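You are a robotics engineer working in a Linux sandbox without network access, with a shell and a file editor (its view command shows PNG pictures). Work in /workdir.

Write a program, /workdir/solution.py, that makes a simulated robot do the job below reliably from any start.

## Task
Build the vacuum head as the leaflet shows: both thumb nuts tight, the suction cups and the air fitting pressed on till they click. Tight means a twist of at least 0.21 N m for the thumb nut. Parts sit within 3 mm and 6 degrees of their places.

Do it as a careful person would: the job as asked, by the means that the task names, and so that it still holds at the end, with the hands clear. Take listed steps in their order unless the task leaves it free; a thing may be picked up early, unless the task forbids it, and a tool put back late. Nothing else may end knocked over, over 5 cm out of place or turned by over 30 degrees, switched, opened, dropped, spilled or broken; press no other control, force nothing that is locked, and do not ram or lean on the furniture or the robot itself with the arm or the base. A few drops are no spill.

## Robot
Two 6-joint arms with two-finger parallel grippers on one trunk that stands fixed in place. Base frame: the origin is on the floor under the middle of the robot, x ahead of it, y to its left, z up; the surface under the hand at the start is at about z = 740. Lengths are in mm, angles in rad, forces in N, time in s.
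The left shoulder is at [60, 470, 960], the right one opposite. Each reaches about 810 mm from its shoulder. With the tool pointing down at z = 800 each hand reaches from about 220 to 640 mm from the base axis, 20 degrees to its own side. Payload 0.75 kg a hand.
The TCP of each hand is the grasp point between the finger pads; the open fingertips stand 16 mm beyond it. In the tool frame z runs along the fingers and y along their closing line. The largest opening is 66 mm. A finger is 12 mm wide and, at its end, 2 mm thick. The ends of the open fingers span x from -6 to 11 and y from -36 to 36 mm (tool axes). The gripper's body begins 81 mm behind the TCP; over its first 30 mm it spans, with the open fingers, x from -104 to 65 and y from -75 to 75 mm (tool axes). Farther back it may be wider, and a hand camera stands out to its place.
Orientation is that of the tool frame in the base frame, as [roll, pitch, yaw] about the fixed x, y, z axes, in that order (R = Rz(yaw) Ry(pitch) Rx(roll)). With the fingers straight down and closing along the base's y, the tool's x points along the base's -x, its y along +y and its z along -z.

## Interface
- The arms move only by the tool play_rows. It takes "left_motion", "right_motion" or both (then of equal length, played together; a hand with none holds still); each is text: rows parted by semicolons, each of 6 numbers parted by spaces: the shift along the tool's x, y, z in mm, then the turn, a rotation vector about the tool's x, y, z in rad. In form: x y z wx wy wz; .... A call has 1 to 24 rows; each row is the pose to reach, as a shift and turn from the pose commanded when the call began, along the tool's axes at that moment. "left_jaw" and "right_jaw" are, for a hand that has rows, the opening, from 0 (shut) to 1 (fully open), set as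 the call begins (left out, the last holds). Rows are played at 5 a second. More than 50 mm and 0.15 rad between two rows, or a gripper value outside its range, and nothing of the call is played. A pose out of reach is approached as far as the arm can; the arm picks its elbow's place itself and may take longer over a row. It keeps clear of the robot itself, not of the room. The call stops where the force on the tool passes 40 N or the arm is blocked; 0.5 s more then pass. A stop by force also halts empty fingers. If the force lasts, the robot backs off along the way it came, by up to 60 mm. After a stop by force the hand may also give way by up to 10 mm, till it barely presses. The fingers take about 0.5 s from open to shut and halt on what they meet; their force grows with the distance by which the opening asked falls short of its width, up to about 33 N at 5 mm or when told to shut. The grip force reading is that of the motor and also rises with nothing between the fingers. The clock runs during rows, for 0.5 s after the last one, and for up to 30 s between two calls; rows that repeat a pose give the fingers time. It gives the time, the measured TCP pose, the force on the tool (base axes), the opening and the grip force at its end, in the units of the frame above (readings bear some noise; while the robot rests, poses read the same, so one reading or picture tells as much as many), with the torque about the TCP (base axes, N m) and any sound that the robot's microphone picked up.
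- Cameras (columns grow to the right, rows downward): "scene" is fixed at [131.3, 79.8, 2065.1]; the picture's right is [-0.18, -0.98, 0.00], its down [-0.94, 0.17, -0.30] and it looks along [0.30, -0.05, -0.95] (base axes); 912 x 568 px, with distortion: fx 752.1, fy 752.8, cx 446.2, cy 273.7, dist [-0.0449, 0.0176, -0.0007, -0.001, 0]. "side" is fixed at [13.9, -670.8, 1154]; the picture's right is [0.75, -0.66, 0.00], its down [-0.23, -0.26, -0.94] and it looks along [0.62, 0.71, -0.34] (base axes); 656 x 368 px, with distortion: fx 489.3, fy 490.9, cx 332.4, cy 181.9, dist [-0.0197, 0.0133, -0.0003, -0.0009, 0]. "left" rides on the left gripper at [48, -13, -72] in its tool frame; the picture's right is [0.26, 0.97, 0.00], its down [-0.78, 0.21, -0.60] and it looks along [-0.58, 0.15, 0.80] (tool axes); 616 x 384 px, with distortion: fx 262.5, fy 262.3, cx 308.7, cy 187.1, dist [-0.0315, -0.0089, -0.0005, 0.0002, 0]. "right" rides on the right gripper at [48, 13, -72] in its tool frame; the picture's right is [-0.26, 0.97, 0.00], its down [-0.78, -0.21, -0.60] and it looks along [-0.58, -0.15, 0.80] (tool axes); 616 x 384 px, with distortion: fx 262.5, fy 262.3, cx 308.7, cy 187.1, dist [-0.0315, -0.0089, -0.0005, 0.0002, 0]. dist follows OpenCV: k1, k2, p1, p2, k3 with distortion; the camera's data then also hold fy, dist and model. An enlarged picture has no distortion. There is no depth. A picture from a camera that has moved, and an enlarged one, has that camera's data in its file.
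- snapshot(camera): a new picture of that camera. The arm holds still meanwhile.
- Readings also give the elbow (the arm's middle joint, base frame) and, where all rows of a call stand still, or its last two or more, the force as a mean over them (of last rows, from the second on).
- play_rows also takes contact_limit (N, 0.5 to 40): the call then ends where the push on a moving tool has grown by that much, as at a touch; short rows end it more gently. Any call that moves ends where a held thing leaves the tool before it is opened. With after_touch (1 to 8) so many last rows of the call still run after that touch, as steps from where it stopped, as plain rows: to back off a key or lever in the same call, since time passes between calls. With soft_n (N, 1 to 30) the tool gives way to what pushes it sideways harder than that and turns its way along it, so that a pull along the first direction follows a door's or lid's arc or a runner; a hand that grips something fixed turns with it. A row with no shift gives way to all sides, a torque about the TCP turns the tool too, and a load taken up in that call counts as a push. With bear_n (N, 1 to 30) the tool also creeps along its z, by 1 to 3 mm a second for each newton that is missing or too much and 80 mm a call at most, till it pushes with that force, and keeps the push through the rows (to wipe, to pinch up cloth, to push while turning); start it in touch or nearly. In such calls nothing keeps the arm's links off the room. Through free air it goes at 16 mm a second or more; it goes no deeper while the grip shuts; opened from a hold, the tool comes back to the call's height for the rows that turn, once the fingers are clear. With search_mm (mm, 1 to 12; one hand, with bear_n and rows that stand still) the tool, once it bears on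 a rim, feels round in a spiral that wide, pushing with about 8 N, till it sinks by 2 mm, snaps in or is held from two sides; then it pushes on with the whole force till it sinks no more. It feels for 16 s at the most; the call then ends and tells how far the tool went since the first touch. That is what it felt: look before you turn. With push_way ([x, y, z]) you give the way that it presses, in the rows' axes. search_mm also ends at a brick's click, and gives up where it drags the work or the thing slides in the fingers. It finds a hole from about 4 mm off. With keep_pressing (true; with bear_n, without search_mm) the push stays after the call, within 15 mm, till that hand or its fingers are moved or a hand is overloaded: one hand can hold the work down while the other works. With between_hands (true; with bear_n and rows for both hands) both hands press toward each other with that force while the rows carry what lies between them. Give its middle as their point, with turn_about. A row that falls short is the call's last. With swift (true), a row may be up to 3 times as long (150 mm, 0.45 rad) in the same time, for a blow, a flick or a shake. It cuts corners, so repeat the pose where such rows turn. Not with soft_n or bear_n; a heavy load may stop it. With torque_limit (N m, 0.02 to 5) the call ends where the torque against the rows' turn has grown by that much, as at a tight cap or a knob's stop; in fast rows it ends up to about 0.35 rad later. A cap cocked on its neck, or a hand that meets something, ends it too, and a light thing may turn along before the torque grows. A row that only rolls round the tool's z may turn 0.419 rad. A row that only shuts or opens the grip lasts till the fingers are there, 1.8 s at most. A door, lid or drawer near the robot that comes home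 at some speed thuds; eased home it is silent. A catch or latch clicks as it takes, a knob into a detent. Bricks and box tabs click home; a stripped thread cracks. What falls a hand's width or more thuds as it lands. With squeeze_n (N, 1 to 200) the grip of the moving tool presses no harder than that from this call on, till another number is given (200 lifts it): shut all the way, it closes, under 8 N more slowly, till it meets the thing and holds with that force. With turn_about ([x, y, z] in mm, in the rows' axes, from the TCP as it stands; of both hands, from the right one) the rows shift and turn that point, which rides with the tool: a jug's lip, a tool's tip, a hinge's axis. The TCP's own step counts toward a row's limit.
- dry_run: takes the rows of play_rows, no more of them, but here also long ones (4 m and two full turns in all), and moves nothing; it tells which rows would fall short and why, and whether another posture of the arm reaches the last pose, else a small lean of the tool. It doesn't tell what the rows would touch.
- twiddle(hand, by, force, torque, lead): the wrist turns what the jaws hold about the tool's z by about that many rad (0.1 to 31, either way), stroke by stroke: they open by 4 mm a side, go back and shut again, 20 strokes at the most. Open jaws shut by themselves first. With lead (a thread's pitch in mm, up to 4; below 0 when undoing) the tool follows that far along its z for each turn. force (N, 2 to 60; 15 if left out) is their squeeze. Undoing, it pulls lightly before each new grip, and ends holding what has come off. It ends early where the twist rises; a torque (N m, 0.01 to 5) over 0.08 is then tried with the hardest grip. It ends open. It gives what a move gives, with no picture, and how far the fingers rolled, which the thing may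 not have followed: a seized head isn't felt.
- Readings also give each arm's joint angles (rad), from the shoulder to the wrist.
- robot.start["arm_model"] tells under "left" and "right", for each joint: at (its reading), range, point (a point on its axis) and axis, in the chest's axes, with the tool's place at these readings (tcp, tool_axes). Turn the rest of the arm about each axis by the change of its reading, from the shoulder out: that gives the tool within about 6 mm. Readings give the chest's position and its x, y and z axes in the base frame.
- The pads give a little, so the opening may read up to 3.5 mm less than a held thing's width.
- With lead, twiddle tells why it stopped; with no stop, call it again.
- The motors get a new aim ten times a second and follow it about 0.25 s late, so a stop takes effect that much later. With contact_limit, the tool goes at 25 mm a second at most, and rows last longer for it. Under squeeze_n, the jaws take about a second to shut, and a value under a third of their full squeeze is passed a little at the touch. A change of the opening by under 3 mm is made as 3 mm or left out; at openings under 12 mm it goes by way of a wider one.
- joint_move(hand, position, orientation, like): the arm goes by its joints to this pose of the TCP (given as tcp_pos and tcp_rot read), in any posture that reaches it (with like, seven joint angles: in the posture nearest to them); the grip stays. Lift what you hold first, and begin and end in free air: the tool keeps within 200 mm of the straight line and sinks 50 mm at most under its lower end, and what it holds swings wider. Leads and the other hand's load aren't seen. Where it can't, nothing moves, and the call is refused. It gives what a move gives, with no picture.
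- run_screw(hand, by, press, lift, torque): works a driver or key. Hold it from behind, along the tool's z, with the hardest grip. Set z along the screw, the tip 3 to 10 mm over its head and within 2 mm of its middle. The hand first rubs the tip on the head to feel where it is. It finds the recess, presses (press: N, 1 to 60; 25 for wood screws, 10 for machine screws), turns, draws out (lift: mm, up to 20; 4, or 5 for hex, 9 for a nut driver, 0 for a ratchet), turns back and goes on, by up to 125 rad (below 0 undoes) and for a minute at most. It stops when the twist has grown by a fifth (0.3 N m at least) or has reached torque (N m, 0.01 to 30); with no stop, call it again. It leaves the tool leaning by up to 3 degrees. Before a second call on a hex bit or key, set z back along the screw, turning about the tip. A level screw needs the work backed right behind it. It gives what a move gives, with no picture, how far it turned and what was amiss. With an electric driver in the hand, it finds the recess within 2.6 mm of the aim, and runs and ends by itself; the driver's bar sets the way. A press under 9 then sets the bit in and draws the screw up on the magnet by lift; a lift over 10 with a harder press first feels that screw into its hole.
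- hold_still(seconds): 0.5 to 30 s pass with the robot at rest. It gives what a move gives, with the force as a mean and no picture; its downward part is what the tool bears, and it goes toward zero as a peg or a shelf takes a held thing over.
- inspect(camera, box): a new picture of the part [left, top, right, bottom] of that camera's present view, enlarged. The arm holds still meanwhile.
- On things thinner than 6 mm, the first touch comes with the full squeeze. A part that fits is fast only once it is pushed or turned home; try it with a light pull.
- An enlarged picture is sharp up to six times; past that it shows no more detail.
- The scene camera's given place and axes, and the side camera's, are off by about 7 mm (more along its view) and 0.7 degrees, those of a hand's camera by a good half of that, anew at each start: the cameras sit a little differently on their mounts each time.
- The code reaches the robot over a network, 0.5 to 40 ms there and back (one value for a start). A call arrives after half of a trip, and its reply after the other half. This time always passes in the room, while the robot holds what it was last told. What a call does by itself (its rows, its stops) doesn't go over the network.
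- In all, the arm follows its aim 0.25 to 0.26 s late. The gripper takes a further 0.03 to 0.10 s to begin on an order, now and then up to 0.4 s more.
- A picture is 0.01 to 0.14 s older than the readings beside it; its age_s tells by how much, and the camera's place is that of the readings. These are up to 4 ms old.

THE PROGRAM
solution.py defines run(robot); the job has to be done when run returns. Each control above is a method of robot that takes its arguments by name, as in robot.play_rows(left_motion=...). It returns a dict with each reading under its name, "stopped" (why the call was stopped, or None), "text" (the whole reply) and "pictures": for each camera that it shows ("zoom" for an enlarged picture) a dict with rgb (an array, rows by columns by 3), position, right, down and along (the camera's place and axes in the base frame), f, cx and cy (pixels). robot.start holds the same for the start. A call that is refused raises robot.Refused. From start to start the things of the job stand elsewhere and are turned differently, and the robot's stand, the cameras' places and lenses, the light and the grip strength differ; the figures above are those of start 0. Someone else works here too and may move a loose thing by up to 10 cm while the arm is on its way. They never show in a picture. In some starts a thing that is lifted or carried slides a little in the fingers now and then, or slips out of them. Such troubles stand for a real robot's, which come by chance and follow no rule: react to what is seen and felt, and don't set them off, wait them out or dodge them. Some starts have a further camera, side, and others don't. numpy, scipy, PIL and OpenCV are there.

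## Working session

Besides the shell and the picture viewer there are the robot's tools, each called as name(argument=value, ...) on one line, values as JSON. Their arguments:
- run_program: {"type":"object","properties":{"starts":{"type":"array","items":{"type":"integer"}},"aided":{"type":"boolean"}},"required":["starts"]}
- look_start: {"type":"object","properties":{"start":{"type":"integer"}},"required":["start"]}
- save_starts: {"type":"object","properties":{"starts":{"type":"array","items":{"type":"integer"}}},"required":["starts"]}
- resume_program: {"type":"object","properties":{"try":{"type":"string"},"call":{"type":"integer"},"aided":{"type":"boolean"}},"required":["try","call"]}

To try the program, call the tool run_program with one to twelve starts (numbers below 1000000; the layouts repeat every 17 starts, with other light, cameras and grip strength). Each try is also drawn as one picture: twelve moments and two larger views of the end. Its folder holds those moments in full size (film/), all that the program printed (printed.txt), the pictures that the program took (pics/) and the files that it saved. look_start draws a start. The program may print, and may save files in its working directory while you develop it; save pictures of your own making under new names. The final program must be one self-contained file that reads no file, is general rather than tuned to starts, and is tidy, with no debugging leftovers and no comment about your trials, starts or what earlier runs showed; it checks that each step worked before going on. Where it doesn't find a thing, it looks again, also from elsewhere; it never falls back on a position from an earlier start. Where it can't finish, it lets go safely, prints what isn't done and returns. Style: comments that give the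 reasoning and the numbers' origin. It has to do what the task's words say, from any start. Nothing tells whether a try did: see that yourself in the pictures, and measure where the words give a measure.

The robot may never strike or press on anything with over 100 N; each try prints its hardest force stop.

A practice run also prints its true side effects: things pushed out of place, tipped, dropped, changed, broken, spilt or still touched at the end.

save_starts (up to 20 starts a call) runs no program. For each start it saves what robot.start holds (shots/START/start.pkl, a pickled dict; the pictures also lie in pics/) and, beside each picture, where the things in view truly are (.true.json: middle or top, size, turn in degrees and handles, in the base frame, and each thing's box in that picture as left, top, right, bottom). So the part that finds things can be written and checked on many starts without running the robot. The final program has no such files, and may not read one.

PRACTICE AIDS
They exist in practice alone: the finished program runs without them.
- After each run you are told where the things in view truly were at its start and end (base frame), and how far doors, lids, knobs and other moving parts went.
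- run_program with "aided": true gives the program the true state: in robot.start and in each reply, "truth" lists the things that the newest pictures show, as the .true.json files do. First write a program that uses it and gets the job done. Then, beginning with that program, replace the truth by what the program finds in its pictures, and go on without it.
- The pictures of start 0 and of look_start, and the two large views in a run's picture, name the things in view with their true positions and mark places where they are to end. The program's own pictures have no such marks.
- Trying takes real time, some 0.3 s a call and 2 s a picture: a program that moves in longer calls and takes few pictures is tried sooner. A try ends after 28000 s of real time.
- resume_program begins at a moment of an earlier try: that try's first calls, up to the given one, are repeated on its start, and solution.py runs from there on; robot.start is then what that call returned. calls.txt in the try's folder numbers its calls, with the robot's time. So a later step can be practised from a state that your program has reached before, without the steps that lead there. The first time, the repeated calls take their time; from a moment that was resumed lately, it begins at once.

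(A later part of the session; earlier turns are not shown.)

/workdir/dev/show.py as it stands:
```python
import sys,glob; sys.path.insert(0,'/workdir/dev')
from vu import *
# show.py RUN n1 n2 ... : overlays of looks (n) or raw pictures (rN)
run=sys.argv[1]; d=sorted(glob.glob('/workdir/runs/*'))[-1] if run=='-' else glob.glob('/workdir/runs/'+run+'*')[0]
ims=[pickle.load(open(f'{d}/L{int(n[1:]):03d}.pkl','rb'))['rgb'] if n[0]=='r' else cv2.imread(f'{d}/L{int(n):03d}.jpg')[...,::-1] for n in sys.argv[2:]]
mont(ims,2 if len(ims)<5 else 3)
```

run_program(starts=[3], aided=true)

```text
start 3: the program ran to its end; ended at 1334 s after 798 calls; force stops 4, the hardest at 55 N; side effects: none; picture: runs/022_start3/film.png
truly, at the start (base frame, mm): flange plate middle [527.0, 24.0, 769.0], turned -85.0 degrees; guide block middle [433.0, 260.0, 752.0], turned -53.0 degrees; keeper plate middle [601.0, 280.0, 745.0], turned -92.0 degrees; brass plunger middle [574.0, -234.0, 773.0], turned -91.0 degrees; brass plunger middle [573.0, -276.0, 773.0], turned -91.0 degrees; brass plunger middle [573.0, -318.0, 773.0], turned -91.0 degrees; suction cup middle [486.0, -144.0, 751.0], turned -119.0 degrees; suction cup middle [425.0, -279.0, 751.0], turned -53.0 degrees; suction cup middle [474.0, -228.0, 751.0], turned -73.0 degrees; thumb nut middle [359.0, -89.0, 748.0], turned -53.0 degrees; thumb nut middle [368.0, -192.0, 748.0], turned -105.0 degrees; air fitting middle [572.0, -360.0, 766.0], turned -91.0 degrees; plunger holder middle [573.0, -297.0, 750.0], turned -91.0 degrees
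truly, at the end (base frame, mm): flange plate middle [289.0, -23.0, 769.0], turned -70.0 degrees; guide block middle [289.0, -23.0, 764.0], turned -70.0 degrees; keeper plate middle [288.0, -23.0, 781.0], turned 110.0 degrees; brass plunger middle [300.0, -53.0, 781.0], turned -81.0 degrees; brass plunger middle [289.0, -23.0, 781.0], turned -148.0 degrees; brass plunger middle [278.0, 8.0, 781.0], turned -137.0 degrees; suction cup middle [359.0, -59.0, 751.0], turned -33.0 degrees; suction cup middle [362.0, 55.0, 750.0], turned 63.0 degrees; suction cup middle [333.0, -44.0, 763.0], turned 15.0 degrees; thumb nut middle [315.0, -96.0, 801.0], turned -133.0 degrees; thumb nut middle [262.0, 50.0, 794.0], turned -167.0 degrees; air fitting middle [367.0, -15.0, 748.0], turned 157.0 degrees
orr [0. 0. 0.] [0. 0. 0.] fl0.1/72 bl0.1/25 ke0.1/13 fi0.2/76 held [ 5.35  0.44 32.66] [-8.47 -1.16]
   before search: t 1293 lift 16.1 (rim 12) err [-1.46  0.46  0.  ] tilt 0.4 [-0.3 -3.  -0.4] 14.6
   after search: t 1310 lift 15.8 (rim 12) err [-5.41 -1.74  0.  ] tilt 0.9 [-3.9 -5.4  6.4] 14.6
  L157 r t=1310 0.9s FAIL corr [0. 0. 0.] [0. 0. 0.] fl0.2/119 bl0.0/8 ke0.1/11 fi0.2/73 held [ 5.35  0.44 32.66] [-8.47 -1.16]
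   seen: t 1310 lift 15.8 (rim 12) err [-5.41 -1.74  0.  ] tilt 0.9 [-3.9 -5.4  6.4] 14.6
  L158 r t=1312 0.8s FAIL corr [0. 0. 0.] [0. 0. 0.] fl0.1/92 bl0.1/20 ke0.0/6 fi0.2/69 held [ 5.35  0.44 32.66] [-8.47 -1.16]
  STOP stopped in row 5 (right hand): the force on the tool passed its limit at 43 N (the readings are from after the stop); the commanded pose is now the me
  TEXT stops so far: 1, the hardest at 43 N
   pressed 5: t 1314 lift 15.5 (rim 12) err [-2.83 -0.01  0.  ] tilt 0.4 [-0.9 -1.9  5.1] 14.6
  STOP stopped in row 5 (right hand): the force on the tool passed its limit at 41 N (the readings are from after the stop); the commanded pose is now the me
  TEXT stops so far: 2, the hardest at 43 N
   pressed 12: t 1316 lift 15.5 (rim 12) err [-2.88 -0.18  0.  ] tilt 0.2 [-1.8 -1.3  5.9] 14.6
  STOP stopped in row 5 (right hand): the force on the tool passed its limit at 55 N (the readings are from after the stop); the commanded pose is now the me
  TEXT stops so far: 3, the hardest at 55 N
   pressed 20: t 1318 lift 15.8 (rim 12) err [-2.84 -0.18  0.  ] tilt 0.2 [-1.7 -1.6  5.3] 14.6
  STOP stopped in row 5 (right hand): the force on the tool passed its limit at 47 N (the readings are from after the stop); the commanded pose is now the me
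  TEXT stops so far: 4, the hardest at 55 N
   pressed 28: t 1319 lift 15.5 (rim 12) err [-2.81 -0.03  0.  ] tilt 0.2 [-0.2 -0.6  5.3] 14.6
  L159 r t=1319 0.9s FAIL corr [0. 0. 0.] [0. 0. 0.] fl0.1/112 bl0.1/13 ke0.4/17 fi0.2/62 held [ 5.35  0.44 32.66] [-8.47 -1.16]
   seen: t 1319 lift 15.5 (rim 12) err [-2.81 -0.03  0.  ] tilt 0.2 [-0.2 -0.6  5.3] 14.6
  TEXT stops so far: 4, the hardest at 55 N
  TEXT stops so far: 4, the hardest at 55 N
  TEXT stops so far: 4, the hardest at 55 N
  L160 r t=1324 0.6s FAIL corr [0. 0. 0.] [0. 0. 0.] fl0.2/84 bl0.2/52 ke0.2/41 nu0.0/2 cu0.2/18 cu0.1/4 fi0.2/17 
== seated fitting False
  TEXT stops so far: 4, the hardest at 55 N
  TEXT stops so far: 4, the hardest at 55 N
  TEXT stops so far: 4, the hardest at 55 N
  TEXT stops so far: 4, the hardest at 55 N
```

```bash
cd /workdir && grep -n "== " runs/022_start3/printed.txt | cut -c1-80 | head -40; awk '/== nut grip/{f=1} f' runs/022_start3/printed.txt | grep -v "^  L" | cut -c1-190 | head -90
```

```text
12:== block grip [-53.55   8.  ]
50:== seated block True
51:== plunger grip [ 9.34 12.  ]
64:== seated plunger True
65:== plunger grip [ 5.38 12.  ]
78:== seated plunger True
79:== plunger grip [16.18 12.  ]
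93:== seated plunger True
95:== keeper grip [87.65  4.  ]
110:== seated keeper True
111:== nut grip [41.92  0.  ]
168:== seated nut True
169:== nut grip [51.62  0.  ]
215:== seated nut False
216:== cup grip [27.19  8.  ]
261:== seated cup False
262:== cup grip [30.07  8.  ]
302:== seated cup False
303:== cup grip [37.19  8.  ]
343:== seated cup False
344:== fitting grip [11.59  8.  ]
395:== seated fitting False
== nut grip [41.92  0.  ]
width 25.9
   heading 0.0 0.0
   before: t 423 lift 15.4 (rim 12) err [-0.4  -0.24  0.  ] tilt 0.3 [-1.7 -5.2  0.2] 25.9
  STOP stopped in row 5 (right hand): it sank and bears again, or is held from two sides; the commanded pose is now the measured one
   after: t 432 lift 6.0 (rim 12) err [-1.46 -2.7   0.  ] tilt 0.6 [-1.6 -3.6 -3.3] 25.0
   seen: t 432 lift 6.0 (rim 12) err [-1.4  -0.95  0.  ] tilt 2.0 [-1.6 -3.6 -3.3] 25.0
   pressed: t 434 lift 6.5 (rim 12) err [-1.58 -0.55  0.  ] tilt 0.8 [-0.9 -4.6  2.1] 25.0
sense 1.0 [ 1.16  0.98  0.82 -0.01  1.38  0.13]
   rolled: t 436 lift 5.8 (rim 12) err [-0.6  -0.96  0.  ] tilt 4.0 [-0.7 -1.4  3.3] 25.0
0.07406595800466463
stroke 0 nut [-77.96  -0.11  52.96] 0.7328767123287672 err [ 0.67 -0.17 -2.29  1.97 -1.3  -0.02] F [347.54  -0.62] -40.91007498630837
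  w 23.7 23.4 q6 2.3967030016647195 twist 0.06 [ 0.2 -1.2 -3.3] [4.03 1.13 1.99]
stroke 1 nut [-77.85  -0.01  52.08] 0.7026315789473684 err [ 0.92 -3.64 -0.43 -0.38  0.19 -0.  ] F [346.25  -1.22] -39.925391614339674
  w 25.1 25.0 q6 2.3954993412444336 twist 0.04 [-0.2 -0.8  0.8] [2.02 0.16 0.16]
stroke 2 nut [-77.77   0.12  51.39] 0.7575757575757576 err [ 0.7  -2.17 -1.71  0.15 -0.26 -0.  ] F [346.49  -2.09] -39.66569366960546
  w 25.4 25.0 q6 2.3914607356805844 twist 0.06 [ 0.2 -0.3  3.3] [ 1.32 -1.46  0.24]
stroke 3 nut [-77.79   0.17  50.41] 0.7673860911270983 err [ 1.92 -0.56  1.19  0.67 -0.72 -0.  ] F [346.48  -1.77] -40.070053598631915
  w 25.0 25.0 q6 2.3894006595384862 twist 0.08 [-2.1 -0.2 -0.2] [ 0.34 -2.65  0.94]
stroke 4 nut [-77.75   0.19  49.54] 0.7373737373737373 err [ 1.08  0.52  0.46  0.43 -1.05  0.  ] F [346.68  -0.89] -40.72875744798269
  w 25.1 25.0 q6 2.3946802706043466 twist 0.04 [-2.2 -2.6  0.1] [ 0.73 -3.27  0.37]
stroke 5 nut [-77.71   0.2   48.54] 0.7727272727272727 err [ 0.79 -1.31  0.1  -0.44 -1.08  0.01] F [346.96   0.16] -41.58222078677464
  w 25.4 25.0 q6 2.3951554689655516 twist 0.02 [ 0.1  1.6 -2.4] [2.07 0.   1.38]
stroke 6 nut [-77.75   0.23  47.65] 0.7723970944309927 err [ 0.23 -2.21 -0.64 -0.11 -0.2   0.  ] F [346.8   -0.98] -41.36340219099275
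  w 25.4 25.0 q6 2.388961085457014 twist 0.04 [-1.9 -2.7 -1.7] [ 2.25  0.81 -0.91]
stroke 7 nut [-77.6    0.19  47.01] 0.7750611246943765 err [ 1.07 -0.69  0.08  0.63 -0.73 -0.  ] F [347.01  -2.43] -40.71171705321353
  STOP stopped in row 10 (right hand): the torque grew by the amount asked; the commanded pose is now the measured one
  w 25.2 25.0 q6 0.6421532503474945 twist -0.27 [-1.2 -3.  -0.1] [4.34 0.53 0.15]
   tighten q6 0.646 lag 0.040 twist 0.23
   tighten q6 0.674 lag 0.042 twist 0.20
   tighten q6 0.704 lag 0.041 twist 0.22
   tighten q6 0.733 lag 0.043 twist 0.32
   tighten q6 0.768 lag 0.037 twist 0.31
   tighten q6 0.792 lag 0.044 twist 0.33
   tighten q6 0.818 lag 0.048 twist 0.33
   tighten q6 0.851 lag 0.044 twist 0.30
   tighten q6 0.878 lag 0.048 twist 0.32
   tighten q6 0.914 lag 0.042 twist 0.31
   tighten q6 0.943 lag 0.043 twist 0.37
   tighten q6 0.972 lag 0.044 twist 0.36
nut [-77.32   0.07  45.2 ]
== seated nut True
== nut grip [51.62  0.  ]
width 25.4
   heading 0.0 0.0
   before: t 572 lift 16.3 (rim 12) err [ 0.55 -0.05  0.  ] tilt 0.3 [-2.  -0.8 -0.8] 25.4
   after: t 590 lift 7.2 (rim 12) err [2.71 7.04 0.  ] tilt 0.5 [ 0.7 -4.9  4.4] 25.0
   seen: t 590 lift 6.4 (rim 12) err [-1.25 -0.86  0.  ] tilt 1.8 [ 0.7 -4.9  4.4] 25.0
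   pressed: t 592 lift 6.3 (rim 12) err [-0.99 -0.93  0.  ] tilt 0.6 [-1.4 -6.9 11. ] 25.0
sense 1.0 [ 0.88  0.81  1.15 -0.01  1.22 -0.15]
   rolled: t 595 lift 5.6 (rim 12) err [-0.26 -1.69  0.  ] tilt 3.1 [ 4.1 -0.7  6.5] 25.0
0.08238557987705125
stroke 0 nut [78.  0. 52.] 0.22448979591836735 err [-6.74  1.4   2.28  1.14 -1.28 -0.01] F [345.65  -6.62] -44.933937350295004
  w 0.0 0.0 q6 2.388772844510155 twist 0.00 [ 2.   1.6 -1.3] [10.33 -6.55 -0.33]
stroke 1 nut [78.  0. 52.] 0.22406639004149378 err [ 21.74 -13.32  -1.61   0.59  -1.49  -0.01] F [345.65  -6.62] -44.933937350295004
  w 0.0 0.0 q6 2.397547356594904 twist 0.03 [ 2.1  3.1 -0.6] [ 0.11 -3.51 -0.3 ]
stroke 2 nut [78.  0. 52.] 0.14473684210526316 err [-0.14 -3.85 -0.94 -1.01  0.44 -0.  ] F [345.65  -6.62] -44.933937350295004
  w 0.0 0.0 q6 2.3913848024968 twist 0.04 [ 0.8 -0.2 -1.5] [-0.29 -0.16 -2.43]
stroke 3 nut [78.  0. 52.] 0.183206106870229 err [-2.17 -3.26 -5.67 -1.11  0.18 -0.  ] F [345.65  -6.62] -44.933937350295004
  w 0.0 0.0 q6 2.394615949585691 twist 0.01 [0.2 0.2 0.8] [-1.51 -0.63 -0.84]
stroke 4 nut [78.  0. 52.] 0.10416666666666667 err [-1.62 -0.53 -0.06 -0.26 -0.36  0.  ] F [345.65  -6.62] -44.933937350295004
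  w 0.0 0.0 q6 2.3910434637488933 twist 0.04 [-2.6 -2.8 -0.2] [-1.45  0.27 -0.77]
stroke 5 nut [78.  0. 52.] 0.34 err [-0.71  1.09  0.52 -0.02 -0.81  0.  ] F [345.65  -6.62] -44.933937350295004
  w 0.0 0.0 q6 2.3962682353929208 twist 0.01 [ 0.2 -0.2  0.9] [-2.33  0.96 -0.35]
stroke 6 nut [78.  0. 52.] 0.2913907284768212 err [-3.04  1.64 -0.25  0.01 -0.57  0.  ] F [345.65  -6.62] -44.933937350295004
  w 0.0 0.0 q6 2.400656211411838 twist 0.01 [-1.5 -2.5  0.1] [ 3.15 -0.32 -0.33]
stroke 7 nut [78.  0. 52.] 0.2012987012987013 err [ 3.1  -2.25 -1.77  0.01 -1.33  0.  ] F [345.65  -6.62] -44.933937350295004
  w 0.0 0.0 q6 2.394891663078373 twist 0.03 [ 1.8  3.4 -1.9] [-2.6  -0.03 -1.99]
stroke 8 nut [78.  0. 52.] 0.14432989690721648 err [-2.84  0.24 -2.85 -0.37  0.29 -0.  ] F [345.65  -6.62] -44.933937350295004
  w 0.0 0.0 q6 2.386017534481617 twist 0.06 [0.6 0.1 0.4] [-1.78 -0.17  0.87]
nut [78.  0. 52.]
== seated nut False
== cup grip [27.19  8.  ]
width 13.5
   heading 0.0 0.0
   before search: t 746 lift 11.2 (rim 8) err [0.09 0.06 0.  ] tilt 0.3 [-1.4 -2.   0.8] 13.5
  STOP stopped in row 5 (right hand): it sank and bears again, or is held from two sides; the commanded pose is now the measured one
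   after search: t 758 lift -41.5 (rim 8) err [-7.94 -8.91  0.  ] tilt 1.1 [-1.1 -0.2  0. ] 13.5
   seen: t 758 lift -41.5 (rim 8) err [-7.94 -8.91  0.  ] tilt 1.1 [-1.1 -0.2  0. ] 13.5
   before search: t 767 lift 11.0 (rim 8) err [0.49 0.35 0.  ] tilt 0.6 [ 2.4  4.2 -0.9] 13.5
  STOP stopped in row 5 (right hand): it sank and bears again, or is held from two sides; the commanded pose is now the measured one
   after search: t 781 lift -39.9 (rim 8) err [ -5.3  -10.77   0.  ] tilt 2.3 [-0.4 -1.   0.2] 13.5
   seen: t 781 lift -39.9 (rim 8) err [ -5.3  -10.77   0.  ] tilt 2.3 [-0.4 -1.   0.2] 13.5
   before search: t 791 lift 9.9 (rim 8) err [1.13 0.88 0.  ] tilt 0.2 [ 1.4  1.7 -0.7] 13.5
  STOP stopped in row 5 (right hand): it sank and bears again, or is held from two sides; the commanded pose is now the measured one
   after search: t 803 lift -45.9 (rim 8) err [ -7.4  -11.71   0.  ] tilt 2.7 [-0.2 -1.2  0.6] 13.5
   seen: t 803 lift -45.9 (rim 8) err [ -7.4  -11.71   0.  ] tilt 2.7 [-0.2 -1.2  0.6] 13.5
   before search: t 809 lift 11.6 (rim 8) err [-0.06  0.47  0.  ] tilt 0.4 [ 0.7 -0.9  1.1] 13.5
  STOP stopped in row 5 (right hand): it sank and bears again, or is held from two sides; the commanded pose is now the measured one
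   after search: t 824 lift -40.1 (rim 8) err [-2.09 -8.43  0.  ] tilt 1.0 [ 0.1  1.5 -0.6] 13.4
```

```bash
cd /workdir && sed -n '160,192p' runs/022_start3/printed.txt | cut -c1-170; sed -n '12,50p' runs/022_start3/printed.txt | grep -v "^  L" | cut -c1-120;  sed -n '95,110p' runs/022_start3/printed.txt | grep -v "^  L"| cut -c1-120
```

```text
   tighten q6 0.851 lag 0.044 twist 0.30
   tighten q6 0.878 lag 0.048 twist 0.32
   tighten q6 0.914 lag 0.042 twist 0.31
   tighten q6 0.943 lag 0.043 twist 0.37
   tighten q6 0.972 lag 0.044 twist 0.36
  L74 r t=547 0.6s  corr [ 2.1 -0.8 -0.8] [-0.3 -0.1  1. ] fl0.8/1099 bl1.0/234 ke0.9/175 nu0.9/319 
nut [-77.32   0.07  45.2 ]
  L75 r t=551 0.4s  corr [-0.3  0.   0.4] [ 0.3 -0.2 -0.1] fl0.9/743 bl0.9/195 ke0.8/121 nu0.8/103 nu0.7/34 pl0.7/12 
== seated nut True
== nut grip [51.62  0.  ]
  L76 r t=557 0.2s  corr [-0.7  2.1 -0.4] [-0.2 -0.  -0.9] fl0.9/690 bl1.0/151 ke1.0/155 ho0.9/46 nu0.9/118 cu1.0/44 cu1.0/63 pl0.9/16 
  L77 r t=559 0.2s  corr [-0.1  0.1 -0.2] [-0.   0.  -0.1] fl0.9/545 bl1.0/114 ke1.0/194 nu0.8/148 pl0.8/26 
  L78 r t=562 0.4s  corr [-0.1 -0.  -0. ] [ 0.  -0.1 -0. ] fl0.9/353 bl1.0/70 ke1.0/157 nu0.7/119 
width 25.4
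   heading 0.0 0.0
  L79 r t=569 0.4s  corr [ 0.7 -0.1  0.2] [-0.2  0.3  0.3] fl0.8/765 bl1.0/152 ke1.0/315 nu0.7/123 cu1.0/85 pl1.0/54 pl1.0/52 pl0.9/37 held [-0.61  0.17 19.38] [ 0.47 -0.
  L80 r t=571 0.4s  corr [-0.1  0.1 -0. ] [ 0.1 -0.   0. ] fl0.9/915 bl1.0/296 ke0.9/366 nu0.8/241 pl0.9/54 held [-0.64  0.2  19.09] [0.52 0.14]
   before: t 572 lift 16.3 (rim 12) err [ 0.55 -0.05  0.  ] tilt 0.3 [-2.  -0.8 -0.8] 25.4
   after: t 590 lift 7.2 (rim 12) err [2.71 7.04 0.  ] tilt 0.5 [ 0.7 -4.9  4.4] 25.0
  L81 r t=590 0.8s  corr [ 0.1  0.3 -0. ] [ 0.1  0.  -0. ] fl0.9/797 bl1.0/289 ke1.0/303 nu0.7/211 pl0.9/19 held [-2.07 -0.26 19.87] [1.76 0.69]
   seen: t 590 lift 6.4 (rim 12) err [-1.25 -0.86  0.  ] tilt 1.8 [ 0.7 -4.9  4.4] 25.0
   pressed: t 592 lift 6.3 (rim 12) err [-0.99 -0.93  0.  ] tilt 0.6 [-1.4 -6.9 11. ] 25.0
sense 1.0 [ 0.88  0.81  1.15 -0.01  1.22 -0.15]
   rolled: t 595 lift 5.6 (rim 12) err [-0.26 -1.69  0.  ] tilt 3.1 [ 4.1 -0.7  6.5] 25.0
0.08238557987705125
  L82 r t=600 0.6s FAIL corr [0. 0. 0.] [0. 0. 0.] fl0.2/55 bl0.4/95 ke0.3/40 nu0.2/33 
stroke 0 nut [78.  0. 52.] 0.22448979591836735 err [-6.74  1.4   2.28  1.14 -1.28 -0.01] F [345.65  -6.62] -44.933937350295004
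  w 0.0 0.0 q6 2.388772844510155 twist 0.00 [ 2.   1.6 -1.3] [10.33 -6.55 -0.33]
  L83 r t=614 0.8s FAIL corr [0. 0. 0.] [0. 0. 0.] fl0.1/29 bl0.1/25 ke0.2/54 nu0.2/54 pl0.2/12 
stroke 1 nut [78.  0. 52.] 0.22406639004149378 err [ 21.74 -13.32  -1.61   0.59  -1.49  -0.01] F [345.65  -6.62] -44.933937350295004
  w 0.0 0.0 q6 2.397547356594904 twist 0.03 [ 2.1  3.1 -0.6] [ 0.11 -3.51 -0.3 ]
  L84 r t=630 0.5s FAIL corr [0. 0. 0.] [0. 0. 0.] fl0.0/11 bl0.2/37 ke0.5/67 nu0.1/11 
stroke 2 nut [78.  0. 52.] 0.14473684210526316 err [-0.14 -3.85 -0.94 -1.01  0.44 -0.  ] F [345.65  -6.62] -44.933937350295004
== block grip [-53.55   8.  ]
width 43.7
   before peck: t 135 lift 48.4 (rim 46) err [0.08 0.43 0.06] tilt 1.1 [-1.1  1.2 -3. ] 43.7
   pecked: t 136 lift 46.3 (rim 46) err [-1.57  3.96  0.09] tilt 0.4 [1.1 0.4 1.4] 43.7
   before peck: t 144 lift 48.0 (rim 46) err [ 0.17 -0.08  0.09] tilt 0.2 [ 2.7 -4.6 -3.6] 43.7
   pecked: t 145 lift 44.5 (rim 46) err [-0.19  0.84  0.23] tilt 0.1 [-0.3  1.1 -0.8] 43.7
   before peck: t 154 lift 48.6 (rim 46) err [-1.58 -0.92  0.11] tilt 0.5 [-1.9  2.9 -1. ] 43.7
   pecked: t 154 lift 46.3 (rim 46) err [-3.09  1.49  0.1 ] tilt 0.5 [-1.9  2.1  4.8] 43.7
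   before peck: t 158 lift 50.1 (rim 46) err [-0.83 -1.63  0.06] tilt 0.1 [ 0.8 -1.1 -2. ] 43.7
   pecked: t 159 lift 47.4 (rim 46) err [-0.19  1.15  0.26] tilt 0.5 [-0.6  1.5  0.4] 43.7
   before peck: t 168 lift 47.2 (rim 46) err [ 1.11 -1.42  0.01] tilt 0.1 [-0.7  1.3 -2.1] 43.7
   pecked: t 169 lift 42.4 (rim 46) err [ 0.16 -0.93  0.02] tilt 0.4 [-1.6  0.7 -1.5] 43.7
   lowered: t 172 lift 19.8 (rim 46) err [ 0.42 -1.05  0.02] tilt 0.3 [ 0.3  1.3 -1. ] 43.7
   seen: t 172 lift 19.7 (rim 46) err [ 0.19 -0.78 -0.09] tilt 0.2 [ 0.3  1.3 -1. ] 43.7
   lowered: t 174 lift 0.5 (rim 46) err [-0.41 -0.72 -0.06] tilt 0.2 [-0.6  1.6  1.7] 43.7
   seen: t 174 lift 0.4 (rim 46) err [ 0.33 -1.05 -0.16] tilt 0.3 [-0.6  1.6  1.7] 43.7
== seated block True
== keeper grip [87.65  4.  ]
width 29.4
   before peck: t 381 lift 26.4 (rim 25) err [ 0.41 -0.   -0.15] tilt 0.3 [-0.1 -0.9  0.4] 29.4
   pecked: t 382 lift 20.9 (rim 25) err [ 0.14  0.91 -0.07] tilt 0.3 [-0.1  1.7 -0.3] 29.4
   lowered: t 385 lift 1.5 (rim 25) err [0.49 0.37 0.05] tilt 0.2 [ 2.1 -1.4  2.5] 29.4
   seen: t 385 lift 1.1 (rim 25) err [ 1.02 -0.06  0.05] tilt 0.5 [ 2.1 -1.4  2.5] 29.4
== seated keeper True
```

```bash
cd /workdir && python3 dev/show.py - 74 80 81 82
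```

```text
(no output)
```

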